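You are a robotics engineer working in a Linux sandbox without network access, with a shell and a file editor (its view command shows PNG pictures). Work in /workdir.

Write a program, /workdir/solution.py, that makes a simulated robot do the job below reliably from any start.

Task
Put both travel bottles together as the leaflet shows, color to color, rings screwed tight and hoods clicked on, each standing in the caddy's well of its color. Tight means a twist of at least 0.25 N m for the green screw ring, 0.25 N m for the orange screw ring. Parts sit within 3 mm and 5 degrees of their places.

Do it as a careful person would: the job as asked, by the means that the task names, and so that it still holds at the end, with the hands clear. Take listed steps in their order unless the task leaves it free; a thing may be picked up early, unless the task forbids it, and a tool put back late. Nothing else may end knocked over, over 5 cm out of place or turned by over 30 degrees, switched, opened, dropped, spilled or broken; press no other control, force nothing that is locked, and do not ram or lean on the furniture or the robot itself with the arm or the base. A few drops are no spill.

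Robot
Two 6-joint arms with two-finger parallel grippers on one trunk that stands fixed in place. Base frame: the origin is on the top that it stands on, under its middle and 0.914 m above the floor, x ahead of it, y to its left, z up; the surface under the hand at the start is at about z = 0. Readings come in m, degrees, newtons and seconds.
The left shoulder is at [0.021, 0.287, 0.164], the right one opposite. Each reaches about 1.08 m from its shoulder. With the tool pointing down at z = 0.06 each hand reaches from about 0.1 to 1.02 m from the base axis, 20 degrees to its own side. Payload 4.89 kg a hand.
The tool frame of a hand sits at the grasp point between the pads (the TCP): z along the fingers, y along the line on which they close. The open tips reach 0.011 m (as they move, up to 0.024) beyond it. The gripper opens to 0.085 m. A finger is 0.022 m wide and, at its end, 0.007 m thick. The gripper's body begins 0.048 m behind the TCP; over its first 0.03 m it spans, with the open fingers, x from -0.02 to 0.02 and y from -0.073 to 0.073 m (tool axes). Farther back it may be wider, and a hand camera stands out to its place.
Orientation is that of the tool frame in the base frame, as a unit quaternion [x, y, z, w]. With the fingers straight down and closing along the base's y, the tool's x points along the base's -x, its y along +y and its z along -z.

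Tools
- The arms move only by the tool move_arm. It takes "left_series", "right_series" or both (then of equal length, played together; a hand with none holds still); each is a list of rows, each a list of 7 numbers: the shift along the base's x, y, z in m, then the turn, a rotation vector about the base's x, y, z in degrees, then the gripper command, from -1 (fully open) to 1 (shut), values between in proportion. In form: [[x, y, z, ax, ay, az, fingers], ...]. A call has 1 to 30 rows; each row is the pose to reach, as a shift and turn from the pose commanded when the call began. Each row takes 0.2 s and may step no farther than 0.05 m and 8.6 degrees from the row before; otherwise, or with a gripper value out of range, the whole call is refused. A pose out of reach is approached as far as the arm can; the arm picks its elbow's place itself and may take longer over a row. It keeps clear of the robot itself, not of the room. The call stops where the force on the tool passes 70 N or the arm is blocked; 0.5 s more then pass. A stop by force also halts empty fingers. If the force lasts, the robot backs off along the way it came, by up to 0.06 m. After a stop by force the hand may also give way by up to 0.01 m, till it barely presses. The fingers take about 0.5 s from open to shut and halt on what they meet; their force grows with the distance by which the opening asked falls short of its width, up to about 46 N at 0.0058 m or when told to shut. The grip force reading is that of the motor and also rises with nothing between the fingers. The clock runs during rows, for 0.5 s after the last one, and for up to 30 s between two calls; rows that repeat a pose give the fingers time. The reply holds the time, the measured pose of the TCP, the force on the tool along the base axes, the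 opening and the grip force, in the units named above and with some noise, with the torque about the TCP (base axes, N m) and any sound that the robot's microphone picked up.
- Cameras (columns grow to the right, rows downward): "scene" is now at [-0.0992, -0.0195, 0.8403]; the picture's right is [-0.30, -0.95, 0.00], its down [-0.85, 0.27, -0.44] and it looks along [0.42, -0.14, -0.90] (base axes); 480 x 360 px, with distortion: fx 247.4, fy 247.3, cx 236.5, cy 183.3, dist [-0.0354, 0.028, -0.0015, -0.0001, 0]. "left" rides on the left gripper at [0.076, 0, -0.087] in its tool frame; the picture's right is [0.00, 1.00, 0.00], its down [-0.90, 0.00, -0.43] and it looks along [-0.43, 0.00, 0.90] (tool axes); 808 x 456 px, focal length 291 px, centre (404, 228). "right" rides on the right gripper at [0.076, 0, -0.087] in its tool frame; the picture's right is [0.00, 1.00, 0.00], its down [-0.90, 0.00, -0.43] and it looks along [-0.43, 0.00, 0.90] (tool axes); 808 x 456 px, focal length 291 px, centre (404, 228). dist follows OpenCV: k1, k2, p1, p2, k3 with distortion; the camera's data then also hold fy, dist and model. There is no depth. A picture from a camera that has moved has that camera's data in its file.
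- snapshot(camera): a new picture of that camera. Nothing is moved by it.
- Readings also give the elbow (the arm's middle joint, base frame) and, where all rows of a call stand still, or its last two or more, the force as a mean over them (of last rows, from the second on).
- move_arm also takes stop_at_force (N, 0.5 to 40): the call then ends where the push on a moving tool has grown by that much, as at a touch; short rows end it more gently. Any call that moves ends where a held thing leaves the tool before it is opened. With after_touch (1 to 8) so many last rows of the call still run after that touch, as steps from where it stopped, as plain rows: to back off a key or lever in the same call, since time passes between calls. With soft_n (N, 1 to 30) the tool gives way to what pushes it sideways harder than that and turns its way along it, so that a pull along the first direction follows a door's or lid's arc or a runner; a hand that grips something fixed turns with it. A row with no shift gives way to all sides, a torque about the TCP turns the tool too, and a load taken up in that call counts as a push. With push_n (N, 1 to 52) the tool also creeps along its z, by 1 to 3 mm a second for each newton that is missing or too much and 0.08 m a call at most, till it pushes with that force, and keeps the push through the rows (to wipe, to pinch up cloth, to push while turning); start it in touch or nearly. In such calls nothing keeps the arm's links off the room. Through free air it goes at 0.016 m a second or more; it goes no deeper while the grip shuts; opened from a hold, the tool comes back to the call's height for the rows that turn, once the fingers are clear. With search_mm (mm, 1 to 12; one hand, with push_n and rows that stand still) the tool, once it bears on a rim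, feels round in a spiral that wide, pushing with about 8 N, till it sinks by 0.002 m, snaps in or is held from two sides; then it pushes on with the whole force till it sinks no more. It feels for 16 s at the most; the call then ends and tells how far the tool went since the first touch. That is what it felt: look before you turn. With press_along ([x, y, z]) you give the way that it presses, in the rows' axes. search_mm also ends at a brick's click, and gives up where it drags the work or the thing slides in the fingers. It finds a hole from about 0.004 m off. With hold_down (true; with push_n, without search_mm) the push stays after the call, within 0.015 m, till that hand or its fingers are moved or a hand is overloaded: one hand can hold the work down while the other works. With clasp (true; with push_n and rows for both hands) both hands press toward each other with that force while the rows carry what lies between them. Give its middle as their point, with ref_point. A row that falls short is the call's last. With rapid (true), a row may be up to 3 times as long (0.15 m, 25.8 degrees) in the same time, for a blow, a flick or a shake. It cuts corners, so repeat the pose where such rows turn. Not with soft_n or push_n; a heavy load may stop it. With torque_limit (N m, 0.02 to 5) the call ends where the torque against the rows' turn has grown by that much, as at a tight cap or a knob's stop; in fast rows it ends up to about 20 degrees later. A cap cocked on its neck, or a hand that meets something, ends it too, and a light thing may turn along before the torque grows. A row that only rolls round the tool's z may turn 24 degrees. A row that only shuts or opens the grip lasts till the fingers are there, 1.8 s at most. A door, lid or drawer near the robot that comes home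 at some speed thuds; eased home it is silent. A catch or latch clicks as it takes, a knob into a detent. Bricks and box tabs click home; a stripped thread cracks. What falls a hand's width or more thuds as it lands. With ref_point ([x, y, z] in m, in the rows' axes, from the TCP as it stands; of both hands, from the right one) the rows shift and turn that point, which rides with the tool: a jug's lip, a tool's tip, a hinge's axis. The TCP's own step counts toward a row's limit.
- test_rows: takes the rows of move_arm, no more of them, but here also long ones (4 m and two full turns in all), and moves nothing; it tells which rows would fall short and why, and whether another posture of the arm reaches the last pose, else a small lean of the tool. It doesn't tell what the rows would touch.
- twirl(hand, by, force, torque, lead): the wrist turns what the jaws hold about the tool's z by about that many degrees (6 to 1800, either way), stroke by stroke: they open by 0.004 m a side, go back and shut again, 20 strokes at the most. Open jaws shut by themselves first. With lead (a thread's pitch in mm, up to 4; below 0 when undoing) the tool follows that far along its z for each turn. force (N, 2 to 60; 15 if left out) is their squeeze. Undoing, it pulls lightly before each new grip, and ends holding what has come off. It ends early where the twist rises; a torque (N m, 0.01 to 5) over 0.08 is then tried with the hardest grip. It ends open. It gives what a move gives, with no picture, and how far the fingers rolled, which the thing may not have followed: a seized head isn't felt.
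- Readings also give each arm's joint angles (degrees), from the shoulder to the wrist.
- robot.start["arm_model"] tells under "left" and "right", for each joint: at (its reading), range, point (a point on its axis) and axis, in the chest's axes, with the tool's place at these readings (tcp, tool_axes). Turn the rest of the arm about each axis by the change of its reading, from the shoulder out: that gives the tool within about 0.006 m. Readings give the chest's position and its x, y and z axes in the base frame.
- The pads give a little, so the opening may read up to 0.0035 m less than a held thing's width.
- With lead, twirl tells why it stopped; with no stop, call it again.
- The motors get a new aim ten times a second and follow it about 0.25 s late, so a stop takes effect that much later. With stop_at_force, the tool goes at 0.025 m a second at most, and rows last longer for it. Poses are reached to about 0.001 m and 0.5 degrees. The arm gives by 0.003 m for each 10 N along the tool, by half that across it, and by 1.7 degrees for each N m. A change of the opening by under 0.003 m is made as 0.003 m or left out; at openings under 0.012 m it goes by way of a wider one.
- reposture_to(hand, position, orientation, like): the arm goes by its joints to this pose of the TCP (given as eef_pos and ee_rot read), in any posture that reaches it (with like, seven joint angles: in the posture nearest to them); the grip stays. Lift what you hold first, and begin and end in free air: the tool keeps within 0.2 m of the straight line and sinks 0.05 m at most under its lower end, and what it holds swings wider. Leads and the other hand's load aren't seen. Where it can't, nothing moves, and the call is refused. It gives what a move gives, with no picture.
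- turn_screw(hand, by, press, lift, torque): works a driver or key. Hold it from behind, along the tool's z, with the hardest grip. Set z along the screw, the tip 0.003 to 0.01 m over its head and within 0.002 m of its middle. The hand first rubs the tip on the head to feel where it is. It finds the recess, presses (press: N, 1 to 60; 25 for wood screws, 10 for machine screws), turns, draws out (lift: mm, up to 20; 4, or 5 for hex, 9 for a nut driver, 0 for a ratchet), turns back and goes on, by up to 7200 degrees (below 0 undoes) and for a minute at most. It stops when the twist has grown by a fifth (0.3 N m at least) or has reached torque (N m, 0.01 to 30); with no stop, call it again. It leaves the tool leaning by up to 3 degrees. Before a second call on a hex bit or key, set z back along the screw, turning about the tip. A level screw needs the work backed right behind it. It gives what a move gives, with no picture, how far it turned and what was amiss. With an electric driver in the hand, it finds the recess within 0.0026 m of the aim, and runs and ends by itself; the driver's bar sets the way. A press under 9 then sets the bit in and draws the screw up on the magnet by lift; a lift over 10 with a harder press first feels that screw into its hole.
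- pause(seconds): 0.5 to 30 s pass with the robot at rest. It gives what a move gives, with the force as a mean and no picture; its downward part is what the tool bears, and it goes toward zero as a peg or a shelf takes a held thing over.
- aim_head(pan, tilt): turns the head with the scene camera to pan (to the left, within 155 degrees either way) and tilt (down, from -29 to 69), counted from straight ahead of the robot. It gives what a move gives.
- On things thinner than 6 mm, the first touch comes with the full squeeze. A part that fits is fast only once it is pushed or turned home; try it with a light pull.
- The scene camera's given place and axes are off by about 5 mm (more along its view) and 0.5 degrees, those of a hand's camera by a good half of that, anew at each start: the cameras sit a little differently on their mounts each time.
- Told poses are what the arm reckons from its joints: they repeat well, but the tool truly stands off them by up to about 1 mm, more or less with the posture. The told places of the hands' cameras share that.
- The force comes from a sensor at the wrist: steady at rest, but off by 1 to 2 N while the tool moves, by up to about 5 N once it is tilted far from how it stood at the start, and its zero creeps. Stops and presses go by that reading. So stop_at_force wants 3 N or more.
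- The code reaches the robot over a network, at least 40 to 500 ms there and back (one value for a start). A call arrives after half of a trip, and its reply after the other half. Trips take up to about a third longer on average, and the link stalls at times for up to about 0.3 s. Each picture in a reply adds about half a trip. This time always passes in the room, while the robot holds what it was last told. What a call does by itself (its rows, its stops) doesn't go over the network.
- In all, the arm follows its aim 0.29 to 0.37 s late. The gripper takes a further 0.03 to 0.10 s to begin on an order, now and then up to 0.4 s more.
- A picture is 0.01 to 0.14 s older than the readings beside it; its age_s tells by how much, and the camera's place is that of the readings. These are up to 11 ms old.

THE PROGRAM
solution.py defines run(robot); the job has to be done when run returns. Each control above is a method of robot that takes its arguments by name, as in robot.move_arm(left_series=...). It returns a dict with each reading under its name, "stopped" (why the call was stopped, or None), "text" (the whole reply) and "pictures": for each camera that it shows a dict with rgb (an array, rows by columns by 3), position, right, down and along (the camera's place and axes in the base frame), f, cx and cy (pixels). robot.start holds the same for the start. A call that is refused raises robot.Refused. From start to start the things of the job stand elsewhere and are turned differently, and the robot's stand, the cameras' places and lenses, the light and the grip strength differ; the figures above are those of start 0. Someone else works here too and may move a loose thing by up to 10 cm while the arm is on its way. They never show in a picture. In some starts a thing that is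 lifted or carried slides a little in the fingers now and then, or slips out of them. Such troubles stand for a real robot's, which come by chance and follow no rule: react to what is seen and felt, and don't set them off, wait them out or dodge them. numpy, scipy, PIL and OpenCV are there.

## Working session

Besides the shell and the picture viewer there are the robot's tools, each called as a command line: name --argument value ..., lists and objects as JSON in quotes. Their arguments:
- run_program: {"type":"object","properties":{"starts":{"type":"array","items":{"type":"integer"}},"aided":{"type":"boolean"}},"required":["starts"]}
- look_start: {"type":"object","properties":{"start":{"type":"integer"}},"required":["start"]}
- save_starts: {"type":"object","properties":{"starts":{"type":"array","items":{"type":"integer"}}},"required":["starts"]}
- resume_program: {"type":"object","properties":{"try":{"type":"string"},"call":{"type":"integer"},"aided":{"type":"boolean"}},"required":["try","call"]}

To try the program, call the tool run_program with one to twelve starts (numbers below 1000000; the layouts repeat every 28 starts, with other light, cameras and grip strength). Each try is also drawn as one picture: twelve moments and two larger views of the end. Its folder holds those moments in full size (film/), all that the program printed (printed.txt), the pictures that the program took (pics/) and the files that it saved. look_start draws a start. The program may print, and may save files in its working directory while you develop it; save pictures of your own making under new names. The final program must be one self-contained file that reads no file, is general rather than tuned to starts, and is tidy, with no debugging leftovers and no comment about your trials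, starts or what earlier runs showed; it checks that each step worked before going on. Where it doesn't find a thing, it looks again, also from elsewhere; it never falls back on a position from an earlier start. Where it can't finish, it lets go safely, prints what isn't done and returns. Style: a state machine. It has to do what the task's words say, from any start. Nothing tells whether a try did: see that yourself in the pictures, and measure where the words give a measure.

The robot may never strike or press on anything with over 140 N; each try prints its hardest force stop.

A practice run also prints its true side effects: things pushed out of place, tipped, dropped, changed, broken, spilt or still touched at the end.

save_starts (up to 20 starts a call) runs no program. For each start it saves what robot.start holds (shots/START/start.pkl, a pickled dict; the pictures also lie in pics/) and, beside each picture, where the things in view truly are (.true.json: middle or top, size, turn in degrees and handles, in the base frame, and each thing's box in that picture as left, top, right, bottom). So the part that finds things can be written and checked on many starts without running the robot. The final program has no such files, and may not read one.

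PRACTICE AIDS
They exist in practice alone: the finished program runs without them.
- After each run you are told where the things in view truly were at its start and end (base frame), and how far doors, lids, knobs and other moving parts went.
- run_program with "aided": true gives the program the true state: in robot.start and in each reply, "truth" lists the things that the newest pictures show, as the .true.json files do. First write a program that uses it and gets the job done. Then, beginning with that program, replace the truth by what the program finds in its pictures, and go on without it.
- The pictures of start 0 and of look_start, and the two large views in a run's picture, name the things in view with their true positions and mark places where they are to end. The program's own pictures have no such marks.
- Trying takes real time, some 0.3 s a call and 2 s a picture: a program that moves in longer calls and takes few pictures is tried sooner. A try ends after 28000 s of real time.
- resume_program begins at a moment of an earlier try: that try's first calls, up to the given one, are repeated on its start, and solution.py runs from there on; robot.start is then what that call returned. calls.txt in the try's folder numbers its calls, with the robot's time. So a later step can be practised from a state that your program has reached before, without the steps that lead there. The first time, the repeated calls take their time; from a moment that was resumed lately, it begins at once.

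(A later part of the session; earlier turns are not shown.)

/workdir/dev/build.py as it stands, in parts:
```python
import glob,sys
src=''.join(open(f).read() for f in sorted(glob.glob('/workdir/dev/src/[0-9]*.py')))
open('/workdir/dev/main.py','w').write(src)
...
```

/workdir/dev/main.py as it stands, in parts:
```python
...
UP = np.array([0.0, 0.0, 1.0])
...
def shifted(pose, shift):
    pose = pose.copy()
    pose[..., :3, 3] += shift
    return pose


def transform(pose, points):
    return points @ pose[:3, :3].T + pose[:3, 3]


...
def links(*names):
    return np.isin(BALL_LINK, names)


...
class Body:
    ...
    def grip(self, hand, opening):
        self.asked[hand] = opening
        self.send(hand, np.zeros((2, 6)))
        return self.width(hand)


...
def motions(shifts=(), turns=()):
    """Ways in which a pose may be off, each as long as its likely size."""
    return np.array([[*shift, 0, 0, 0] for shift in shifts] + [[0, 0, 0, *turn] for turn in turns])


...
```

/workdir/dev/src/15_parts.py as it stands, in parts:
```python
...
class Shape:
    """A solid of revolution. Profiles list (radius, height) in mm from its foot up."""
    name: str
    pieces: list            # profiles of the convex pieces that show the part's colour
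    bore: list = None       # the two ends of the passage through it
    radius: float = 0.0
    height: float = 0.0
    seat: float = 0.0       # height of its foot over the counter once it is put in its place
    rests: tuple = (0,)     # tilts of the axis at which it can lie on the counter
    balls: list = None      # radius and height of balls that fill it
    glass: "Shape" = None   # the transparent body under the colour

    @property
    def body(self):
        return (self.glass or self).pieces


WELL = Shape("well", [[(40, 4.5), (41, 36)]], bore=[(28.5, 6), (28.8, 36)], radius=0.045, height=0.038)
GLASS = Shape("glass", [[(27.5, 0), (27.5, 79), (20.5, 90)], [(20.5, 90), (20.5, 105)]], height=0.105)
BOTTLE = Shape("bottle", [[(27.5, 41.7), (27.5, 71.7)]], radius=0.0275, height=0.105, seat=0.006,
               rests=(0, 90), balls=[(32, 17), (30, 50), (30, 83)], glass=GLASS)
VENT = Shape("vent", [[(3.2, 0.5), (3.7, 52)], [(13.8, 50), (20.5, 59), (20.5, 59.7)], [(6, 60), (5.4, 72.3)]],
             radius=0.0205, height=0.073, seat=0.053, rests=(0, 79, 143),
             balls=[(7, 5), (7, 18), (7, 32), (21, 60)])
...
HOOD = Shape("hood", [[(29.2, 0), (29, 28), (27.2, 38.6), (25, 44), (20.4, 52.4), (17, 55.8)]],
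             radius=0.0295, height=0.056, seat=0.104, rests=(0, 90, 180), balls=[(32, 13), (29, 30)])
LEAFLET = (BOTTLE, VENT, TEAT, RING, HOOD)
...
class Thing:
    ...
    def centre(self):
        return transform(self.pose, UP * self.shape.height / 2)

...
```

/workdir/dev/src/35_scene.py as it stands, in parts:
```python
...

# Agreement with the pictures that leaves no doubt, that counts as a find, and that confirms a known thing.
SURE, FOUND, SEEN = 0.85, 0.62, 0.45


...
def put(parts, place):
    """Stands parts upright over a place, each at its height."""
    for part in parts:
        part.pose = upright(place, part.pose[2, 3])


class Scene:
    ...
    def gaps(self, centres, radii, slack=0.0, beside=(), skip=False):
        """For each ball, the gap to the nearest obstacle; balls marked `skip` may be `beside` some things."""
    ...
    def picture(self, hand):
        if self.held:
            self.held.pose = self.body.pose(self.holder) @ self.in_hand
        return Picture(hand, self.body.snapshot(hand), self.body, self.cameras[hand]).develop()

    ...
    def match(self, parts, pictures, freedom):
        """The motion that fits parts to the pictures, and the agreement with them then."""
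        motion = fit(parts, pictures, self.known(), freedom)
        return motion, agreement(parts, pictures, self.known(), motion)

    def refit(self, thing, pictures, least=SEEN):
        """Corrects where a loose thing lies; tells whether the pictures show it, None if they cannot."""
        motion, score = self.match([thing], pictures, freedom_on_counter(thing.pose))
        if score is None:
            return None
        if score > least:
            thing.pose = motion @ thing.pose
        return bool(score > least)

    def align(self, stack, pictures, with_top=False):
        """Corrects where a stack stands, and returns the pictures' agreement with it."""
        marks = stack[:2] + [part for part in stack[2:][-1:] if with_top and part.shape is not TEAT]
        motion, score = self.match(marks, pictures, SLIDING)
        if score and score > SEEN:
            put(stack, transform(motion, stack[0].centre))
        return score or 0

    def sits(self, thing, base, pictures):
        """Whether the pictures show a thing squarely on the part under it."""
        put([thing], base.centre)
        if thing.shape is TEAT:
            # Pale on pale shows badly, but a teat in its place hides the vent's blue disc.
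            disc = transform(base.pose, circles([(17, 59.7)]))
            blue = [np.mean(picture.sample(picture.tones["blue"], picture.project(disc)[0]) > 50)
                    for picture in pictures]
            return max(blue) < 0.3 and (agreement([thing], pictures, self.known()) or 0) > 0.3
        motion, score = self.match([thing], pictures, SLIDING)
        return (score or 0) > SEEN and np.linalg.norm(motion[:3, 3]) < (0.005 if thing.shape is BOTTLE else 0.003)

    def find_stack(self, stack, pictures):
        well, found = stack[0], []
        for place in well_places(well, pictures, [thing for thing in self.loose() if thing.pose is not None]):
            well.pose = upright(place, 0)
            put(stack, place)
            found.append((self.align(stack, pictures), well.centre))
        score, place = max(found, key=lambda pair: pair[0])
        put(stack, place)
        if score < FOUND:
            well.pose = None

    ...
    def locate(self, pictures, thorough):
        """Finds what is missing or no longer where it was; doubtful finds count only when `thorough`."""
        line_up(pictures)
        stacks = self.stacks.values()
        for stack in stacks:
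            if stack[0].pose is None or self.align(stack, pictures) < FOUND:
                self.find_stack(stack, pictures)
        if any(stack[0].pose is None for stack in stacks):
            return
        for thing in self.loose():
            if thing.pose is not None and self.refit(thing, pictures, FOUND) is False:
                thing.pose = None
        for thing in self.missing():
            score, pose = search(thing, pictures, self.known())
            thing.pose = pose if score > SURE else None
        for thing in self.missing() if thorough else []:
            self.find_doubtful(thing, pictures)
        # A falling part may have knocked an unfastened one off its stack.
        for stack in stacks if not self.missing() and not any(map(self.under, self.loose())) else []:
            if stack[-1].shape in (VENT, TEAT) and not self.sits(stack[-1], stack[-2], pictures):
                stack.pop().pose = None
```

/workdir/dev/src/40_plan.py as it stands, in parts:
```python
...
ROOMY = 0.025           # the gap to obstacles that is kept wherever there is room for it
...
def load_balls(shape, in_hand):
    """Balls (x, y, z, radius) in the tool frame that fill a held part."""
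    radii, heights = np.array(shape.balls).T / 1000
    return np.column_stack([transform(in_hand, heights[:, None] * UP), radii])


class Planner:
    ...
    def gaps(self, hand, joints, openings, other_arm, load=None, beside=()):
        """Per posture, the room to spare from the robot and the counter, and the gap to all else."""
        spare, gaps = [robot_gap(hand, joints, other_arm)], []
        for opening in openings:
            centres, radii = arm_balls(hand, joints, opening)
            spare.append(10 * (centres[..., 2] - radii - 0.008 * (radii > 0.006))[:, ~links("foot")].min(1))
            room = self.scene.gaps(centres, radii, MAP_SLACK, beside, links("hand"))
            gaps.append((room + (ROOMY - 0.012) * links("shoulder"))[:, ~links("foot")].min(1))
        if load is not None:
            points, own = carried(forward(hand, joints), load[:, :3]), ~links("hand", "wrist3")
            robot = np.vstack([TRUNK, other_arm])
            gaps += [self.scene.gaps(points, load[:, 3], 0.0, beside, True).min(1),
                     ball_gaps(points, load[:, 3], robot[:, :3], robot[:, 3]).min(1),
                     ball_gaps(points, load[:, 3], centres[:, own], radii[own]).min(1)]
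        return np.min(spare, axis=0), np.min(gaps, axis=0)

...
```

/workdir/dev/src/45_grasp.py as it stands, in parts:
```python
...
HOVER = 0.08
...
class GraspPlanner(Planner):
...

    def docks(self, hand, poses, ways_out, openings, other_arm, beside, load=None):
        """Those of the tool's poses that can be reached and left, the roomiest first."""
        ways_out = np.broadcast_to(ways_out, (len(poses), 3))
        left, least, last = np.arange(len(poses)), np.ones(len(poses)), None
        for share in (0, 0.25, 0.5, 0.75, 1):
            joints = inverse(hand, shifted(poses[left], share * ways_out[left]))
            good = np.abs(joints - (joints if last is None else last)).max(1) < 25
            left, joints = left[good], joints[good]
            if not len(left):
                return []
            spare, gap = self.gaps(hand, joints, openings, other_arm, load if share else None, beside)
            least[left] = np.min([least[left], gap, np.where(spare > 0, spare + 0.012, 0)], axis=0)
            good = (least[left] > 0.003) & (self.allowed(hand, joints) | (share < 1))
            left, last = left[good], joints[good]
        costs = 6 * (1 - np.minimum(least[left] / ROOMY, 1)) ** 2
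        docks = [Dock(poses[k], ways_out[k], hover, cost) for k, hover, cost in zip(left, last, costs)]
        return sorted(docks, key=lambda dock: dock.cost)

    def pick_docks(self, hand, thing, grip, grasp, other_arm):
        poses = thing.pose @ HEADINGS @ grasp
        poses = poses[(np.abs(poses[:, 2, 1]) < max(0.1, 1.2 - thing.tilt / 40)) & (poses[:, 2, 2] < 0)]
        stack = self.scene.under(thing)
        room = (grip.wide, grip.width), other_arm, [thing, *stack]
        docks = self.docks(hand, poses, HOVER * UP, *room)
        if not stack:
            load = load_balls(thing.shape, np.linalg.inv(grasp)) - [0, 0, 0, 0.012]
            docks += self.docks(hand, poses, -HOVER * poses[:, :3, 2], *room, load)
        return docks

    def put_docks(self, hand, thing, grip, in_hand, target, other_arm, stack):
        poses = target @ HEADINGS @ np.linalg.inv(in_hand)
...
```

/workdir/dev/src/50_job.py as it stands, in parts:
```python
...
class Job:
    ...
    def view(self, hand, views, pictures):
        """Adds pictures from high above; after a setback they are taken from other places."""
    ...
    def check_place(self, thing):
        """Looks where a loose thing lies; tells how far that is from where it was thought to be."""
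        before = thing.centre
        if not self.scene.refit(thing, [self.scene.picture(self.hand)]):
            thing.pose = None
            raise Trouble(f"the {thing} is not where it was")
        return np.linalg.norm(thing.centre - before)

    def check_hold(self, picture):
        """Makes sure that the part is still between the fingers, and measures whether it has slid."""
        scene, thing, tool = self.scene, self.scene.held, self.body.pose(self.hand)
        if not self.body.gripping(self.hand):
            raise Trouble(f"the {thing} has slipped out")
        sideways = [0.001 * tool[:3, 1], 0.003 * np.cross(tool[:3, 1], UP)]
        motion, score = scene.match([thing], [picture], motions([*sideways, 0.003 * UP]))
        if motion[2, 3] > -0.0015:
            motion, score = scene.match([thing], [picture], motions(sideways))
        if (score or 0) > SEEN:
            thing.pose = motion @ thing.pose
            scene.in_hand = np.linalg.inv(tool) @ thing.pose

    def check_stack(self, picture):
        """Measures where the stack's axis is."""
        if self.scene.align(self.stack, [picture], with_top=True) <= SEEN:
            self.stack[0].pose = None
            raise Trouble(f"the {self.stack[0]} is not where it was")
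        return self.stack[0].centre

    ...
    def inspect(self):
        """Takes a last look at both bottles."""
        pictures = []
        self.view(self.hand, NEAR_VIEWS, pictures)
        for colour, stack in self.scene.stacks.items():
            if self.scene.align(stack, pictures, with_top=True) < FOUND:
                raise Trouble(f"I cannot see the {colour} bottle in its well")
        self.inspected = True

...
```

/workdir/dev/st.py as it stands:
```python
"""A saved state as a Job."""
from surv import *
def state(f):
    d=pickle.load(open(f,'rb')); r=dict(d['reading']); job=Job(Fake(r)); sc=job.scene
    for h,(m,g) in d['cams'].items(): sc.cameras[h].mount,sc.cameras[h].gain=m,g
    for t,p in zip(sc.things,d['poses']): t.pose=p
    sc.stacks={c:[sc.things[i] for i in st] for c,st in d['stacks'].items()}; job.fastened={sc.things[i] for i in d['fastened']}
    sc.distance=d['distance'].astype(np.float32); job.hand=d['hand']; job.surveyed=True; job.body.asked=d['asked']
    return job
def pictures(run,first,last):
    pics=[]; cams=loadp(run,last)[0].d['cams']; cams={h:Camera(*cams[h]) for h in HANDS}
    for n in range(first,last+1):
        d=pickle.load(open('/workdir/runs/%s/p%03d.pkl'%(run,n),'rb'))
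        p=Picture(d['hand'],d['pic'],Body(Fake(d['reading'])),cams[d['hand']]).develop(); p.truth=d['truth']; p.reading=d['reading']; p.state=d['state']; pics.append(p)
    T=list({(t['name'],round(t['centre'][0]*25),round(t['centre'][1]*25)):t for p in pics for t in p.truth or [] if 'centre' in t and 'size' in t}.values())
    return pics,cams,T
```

```bash
cd /workdir && python3 - <<'EOF'
import re
def sub(f,a,b):
    s=open('dev/src/'+f).read(); assert s.count(a)==1,(f,a,s.count(a)); open('dev/src/'+f,'w').write(s.replace(a,b))
# 1 shoulder
sub('40_plan.py','''            gaps.append((room + (ROOMY - 0.012) * links("shoulder"))[:, ~links("foot")].min(1))
''','''            # The shoulder only swings on the spot, so half the gap will do for it.
            gaps.append(np.where(links("shoulder"), 2 * room - 0.005, room)[:, ~links("foot")].min(1))
''')
# 2 load
sub('45_grasp.py','''    def docks(self, hand, poses, ways_out, openings, other_arm, beside, load=None):
        """Those of the tool's poses that can be reached and left, the roomiest first."""
''','''    def docks(self, hand, poses, ways_out, openings, other_arm, beside, load=None):
        """Those of the tool's poses that can be reached and left, the roomiest first.

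        A load may touch its neighbours at first, but has to gain room on the way out.
        """
''')
sub('45_grasp.py','''            spare, gap = self.gaps(hand, joints, openings, other_arm, load if share else None, beside)
''','''            shrunk = load - [0, 0, 0, 0.035 * (1 - share)] if share and load is not None else None
            spare, gap = self.gaps(hand, joints, openings, other_arm, shrunk, beside)
''')
sub('45_grasp.py','''        room = (grip.wide, grip.width), other_arm, [thing, *stack]
        docks = self.docks(hand, poses, HOVER * UP, *room)
        if not stack:
            load = load_balls(thing.shape, np.linalg.inv(grasp)) - [0, 0, 0, 0.012]
            docks += self.docks(hand, poses, -HOVER * poses[:, :3, 2], *room, load)
        return docks
''','''        load = load_balls(thing.shape, np.linalg.inv(grasp))
        ways_out = [HOVER * UP] if stack else [HOVER * UP, -HOVER * poses[:, :3, 2]]
        return [dock for way_out in ways_out for dock in
                self.docks(hand, poses, way_out, (grip.wide, grip.width), other_arm, [thing, *stack], load)]
''')
# 3 hood
sub('15_parts.py','rests=(0, 90, 180), balls=[(32, 13)','rests=(0, 108, 180), balls=[(32, 13)')
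# 4 seen
sub('15_parts.py','''    glass: "Shape" = None   # the transparent body under the colour
''','''    glass: "Shape" = None   # the transparent body under the colour
    seen: float = 0.45      # the agreement with a picture that confirms it where it is expected
''')
sub('15_parts.py','glass=GLASS)','glass=GLASS, seen=0.2)')
sub('35_scene.py','''# Agreement with the pictures that leaves no doubt, that counts as a find, and that confirms a known thing.
SURE, FOUND, SEEN = 0.85, 0.62, 0.45
''','''SURE = 0.85     # the agreement with the pictures that leaves no doubt,
FOUND = 0.62    # and the one that counts as a find
''')
sub('35_scene.py','def refit(self, thing, pictures, least=SEEN):','def refit(self, thing, pictures, least):')
sub('35_scene.py','''        """Corrects where a stack stands, and returns the pictures' agreement with it."""''','''        """Corrects where a stack stands; returns the pictures' agreement with it, None if it is out of view."""''')
sub('35_scene.py','''        if score and score > SEEN:
            put(stack, transform(motion, stack[0].centre))
        return score or 0
''','''        if score and score > WELL.seen:
            put(stack, transform(motion, stack[0].centre))
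        return score
''')
sub('35_scene.py','''        return (score or 0) > SEEN and np.linalg.norm(motion[:3, 3]) < (0.005 if thing.shape is BOTTLE else 0.003)
''','''        leeway = 0.005 if thing.shape is BOTTLE else 0.003
        return (score or 0) > thing.shape.seen and np.linalg.norm(motion[:3, 3]) < leeway
''')
sub('35_scene.py','found.append((self.align(stack, pictures), well.centre))','found.append((self.align(stack, pictures) or 0, well.centre))')
sub('35_scene.py','if stack[0].pose is None or self.align(stack, pictures) < FOUND:','if stack[0].pose is None or (self.align(stack, pictures) or 0) < FOUND:')
sub('50_job.py','if not self.scene.refit(thing, [self.scene.picture(self.hand)]):','if not self.scene.refit(thing, [self.scene.picture(self.hand)], thing.shape.seen):')
sub('50_job.py','if self.scene.align(stack, pictures, with_top=True) < FOUND:','if (self.scene.align(stack, pictures, with_top=True) or 0) < FOUND:')
sub('50_job.py','''        sideways = [0.001 * tool[:3, 1], 0.003 * np.cross(tool[:3, 1], UP)]
        motion, score = scene.match([thing], [picture], motions([*sideways, 0.003 * UP]))
        if motion[2, 3] > -0.0015:
            motion, score = scene.match([thing], [picture], motions(sideways))
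        if (score or 0) > SEEN:
            thing.pose = motion @ thing.pose
            scene.in_hand = np.linalg.inv(tool) @ thing.pose
''','''        jaws = tool[:3, 1]
        slides = [0.001 * jaws, 0.003 * np.cross(jaws, UP), 0.003 * UP]
        swings = [0.06 * jaws] if thing.shape in (BOTTLE, VENT) else []
        motion, score = scene.match([thing], [picture], motions(slides, swings))
        if (score or 0) > thing.shape.seen:
            rise = transform(motion, thing.centre)[2] - thing.centre[2]
            thing.pose = shifted(motion @ thing.pose, -max(rise, 0) * UP)
            scene.in_hand = np.linalg.inv(tool) @ thing.pose
''')
sub('50_job.py','''        """Measures where the stack's axis is."""
        if self.scene.align(self.stack, [picture], with_top=True) <= SEEN:
''','''        """Measures where the stack's axis is; a hand that leans far has to go by the last look at it."""
        score = self.scene.align(self.stack, [picture], with_top=True)
        if score is not None and score <= WELL.seen and self.setbacks < 3:
''')
EOF
grep -n "SEEN" dev/src/*.py dev/*.py tmp/t5*.py | head; python3 dev/build.py dev/tail_log.py; cat tmp/t55.py; cat tmp/t51.py | head -50
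```

```text
dev/main.py:969:SURE, FOUND, SEEN = 0.85, 0.62, 0.45
dev/main.py:1057:    def refit(self, thing, pictures, least=SEEN):
dev/main.py:1070:        if score and score > SEEN:
dev/main.py:1084:        return (score or 0) > SEEN and np.linalg.norm(motion[:3, 3]) < (0.005 if thing.shape is BOTTLE else 0.003)
dev/main.py:1572:        if (score or 0) > SEEN:
dev/main.py:1578:        if self.scene.align(self.stack, [picture], with_top=True) <= SEEN:
import sys; sys.path.insert(0,'/workdir/dev'); sys.path.insert(0,'/workdir/tmp')
from st import *
def feas(sc):
    pl=GraspPlanner(sc.body,sc); out=[]
    for shape in LEAFLET:
        for c in COLOURS:
            st=sc.stacks[c]; tgt=upright(st[0].centre,shape.seat)
            c_=[t for t in sc.loose() if due(t,st)]
            o=pl.best_transfer(c_,GRIPS[shape],tgt,st)
            if o is None: out.append('NONE%s'%c_[0].centre[:2].round(2)); th=c_[0]
            else: th=o.thing; out.append('%s%d%s:%.1f'%(o.hand[0],round(degrees_between(-o.pick.pose[:3,2],th.pose[:3,2])),'' if o.park[0]==-18 else 'p%d'%o.park[0],o.cost))
            th.pose=tgt; st.append(th)
            try:
                if shape is RING: r=pl.best_strokes(th,st); out.append('S%d'%r[3])
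                if shape is HOOD: r=pl.best_press(th,st)
            except Trouble as e: out.append('NOROOM')
    return ' '.join(out)
def surveyed(run,fresh=False):
    c='/workdir/tmp/sv_%s.pkl'%run
    if fresh or not os.path.exists(c):
        n=0
        while os.path.exists('/workdir/runs/%s/p%03d.pkl'%(run,n+1)) and pickle.load(open('/workdir/runs/%s/p%03d.pkl'%(run,n+1),'rb'))['state']=='survey': n+=1
        pics,cams,T=pictures(run,1,n); sc=Scene(Body(Fake(pics[-1].reading))); sc.cameras=cams
        near=[p for p in pics[:n-8]] if run>='024' else pics
        t0=time.time(); sc.locate(near,True); m1=list(map(str,sc.missing())); e1=max(np.linalg.norm(err(t,T)) for t in sc.known()); t1=time.time()
        if len(near)<len(pics): sc.locate(pics,True)
        e2=max(np.linalg.norm(err(t,T)) for t in sc.known()); t2=time.time(); sc.chart(pics)
        print(run,n,'near: missing',m1,'err %.1f %.0fs'%(e1,t1-t0),'all: missing',list(map(str,sc.missing())),'err %.1f %.0fs chart %.0fs'%(e2,t2-t1,time.time()-t2),flush=True)
        import zlib; pickle.dump(([t.pose for t in sc.things],zlib.compress(pickle.dumps(sc.carving),1),pics[-1].reading,T),open(c,'wb'))
    import zlib; poses,z,reading,T=pickle.load(open(c,'rb')); sc=Scene(Body(Fake(reading))); sc.carving=pickle.loads(zlib.decompress(z))
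    for t,q in zip(sc.things,poses): t.pose=q
    sc.fill(sc.carving.solid(sc.known())); return sc,T
if __name__=='__main__':
    runs=sorted(glob.glob('/workdir/runs/024_*'),key=lambda f:int(f.split('start')[1]))
    for f in runs[int(sys.argv[1])::2]:
        sc,T=surveyed(rname(f),len(sys.argv)>2)
        if not sc.missing(): print('   ',rname(f),feas(sc),flush=True)
import sys; sys.path.insert(0,'/workdir/dev')
from view import *
from collections import defaultdict
R=defaultdict(list)
for run in sorted(glob.glob('/workdir/runs/02[234]_*')):
    for f in sorted(glob.glob(run+'/p*.pkl')):
        d=pickle.load(open(f,'rb'))
        if d['state']!='seat' or d['held'] is None or not d['truth']: continue
        p,sc=loadp(run.split('/')[-1],int(f[-7:-4])); th=sc.held; T=p.truth
        st=min(sc.stacks.values(),key=lambda s:np.linalg.norm((s[0].centre-th.centre)[:2]))
        if not due(th,st) or th.tilt>0.5: continue
        tool=p.tool; x,y,z=tool[:3,:3].T; h=np.cross(y,UP)
        ref=st[min(1,len(st)-1)]; top=[q for q in st[2:][-1:] if q.shape is not TEAT]
        mm,ss=sc.match(st[:2]+top,[p],SLIDING); es=err(ref,T,mm@ref.pose)
        V={'kin':None,'xy':motions([0.003*h,0.001*y]),'xy2':motions([0.002*h,0.002*y]),'xyz':motions([0.003*x,0.001*y,0.003*z]),'xyz1':motions([0.001*h,0.001*y,0.003*UP]),'5':motions([0.003*x,0.001*y,0.003*z],[0.06*y,0.005*x])}
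        for k,fr in V.items():
            m,s=(np.eye(4),1) if fr is None else sc.match([th],[p],fr,pivot=tool[:3,3]+0.01*z)
            eb=err(th,T,m@th.pose)
            R[th.shape.name,k].append((np.linalg.norm((es-eb)[:2]),eb[2],s or 0))
for k,v in sorted(R.items()):
    v=np.array(v); v=v[~np.isnan(v[:,0])]
    print(k,len(v),'rms %.2f'%np.sqrt(np.mean(v[:,0]**2)),'top',np.sort(v[:,0])[-4:].round(1),'z mean %.1f sd %.1f'%(v[:,1].mean(),v[:,1].std()),np.sort(v[:,1])[[0,1,-2,-1]].round(1),'min score',np.sort(v[:,2])[:2].round(2))
```

```bash
cd /workdir && export OMP_NUM_THREADS=1 && (timeout 560 python3 tmp/t55.py 0 > tmp/o0.txt 2>&1 & timeout 560 python3 tmp/t55.py 1 > tmp/o1.txt 2>&1; wait); cat tmp/o0.txt tmp/o1.txt | cut -c1-220
```

```text
    024_start1 l15:1.1 l15:1.3 r15:1.0 l0:0.5 r15:1.1 l15:1.2 l15:1.2 S100 l15:1.6 S169 r15:1.6 l0:0.7
    024_start8 r15:1.3 r0:0.5 l0:0.4 r0:0.6 r0:0.7 l15:1.6 r0:0.6 S170 r0:0.5 S170 r0:1.1 l15:1.2
    024_start14 r0:0.7 r0:0.5 r0:0.4 l0:0.5 r0:0.7 r30:2.2 l0:0.5 S170 l15:1.4 S170 l30:2.1 r0:0.7
    024_start16 l0:0.6 l15:1.4 r0:0.4 r0:0.5 r0:0.5 r0:0.5 r15:1.4 S170 l15:2.0 S170 r0:0.8 l0:0.5
    024_start18 l0:0.6 l0:0.7 r0:0.4 r0:0.4 r0:0.5 l15:1.1 r0:0.7 S169 l30:2.3 S170 r30:2.6 r15:1.3
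    024_start21 l0:0.6 l0:0.7 r0:0.4 l0:0.7 r0:0.4 l30:2.2 r0:0.6 S170 l30:2.3 S170 l0:0.7 l0:0.8
    024_start2 r15:3.6 r0:0.4 l0:0.5 r0:1.2 r0:0.6 l0:0.7 r15:1.5 S60 l15:1.7 S170 l0:0.7 r0:0.7
    024_start13 r0:0.4 l0:0.6 r0:0.4 l0:0.4 l0:0.6 l15:1.3 r15:1.4 S170 l15:1.3 S169 r0:0.5 l0:0.6
    024_start15 r0:0.4 r0:0.5 r0:0.4 l0:0.4 r0:0.5 r0:0.6 r0:0.6 S170 l15:1.4 S170 r30:2.3 r15:1.2
    024_start17 r0:0.7 l30:2.2 l0:0.5 l0:0.5 r0:0.4 l0:0.6 r0:0.7 S170 l15:1.3 S170 l0:0.7 l0:0.5
    024_start19 l0:0.4 l0:0.6 r30:2.2 r75:7.6 l15:1.2 l15:1.8 r0:0.7 S169 l15:1.4 S169 r0:0.5 l0:0.7
    024_start25 r0:0.4 l0:0.7 r0:0.4 r15:1.4 l0:1.1 l15:1.4 l0:0.5 S170 l15:1.6 S170 r0:0.7 r15:2.1
```

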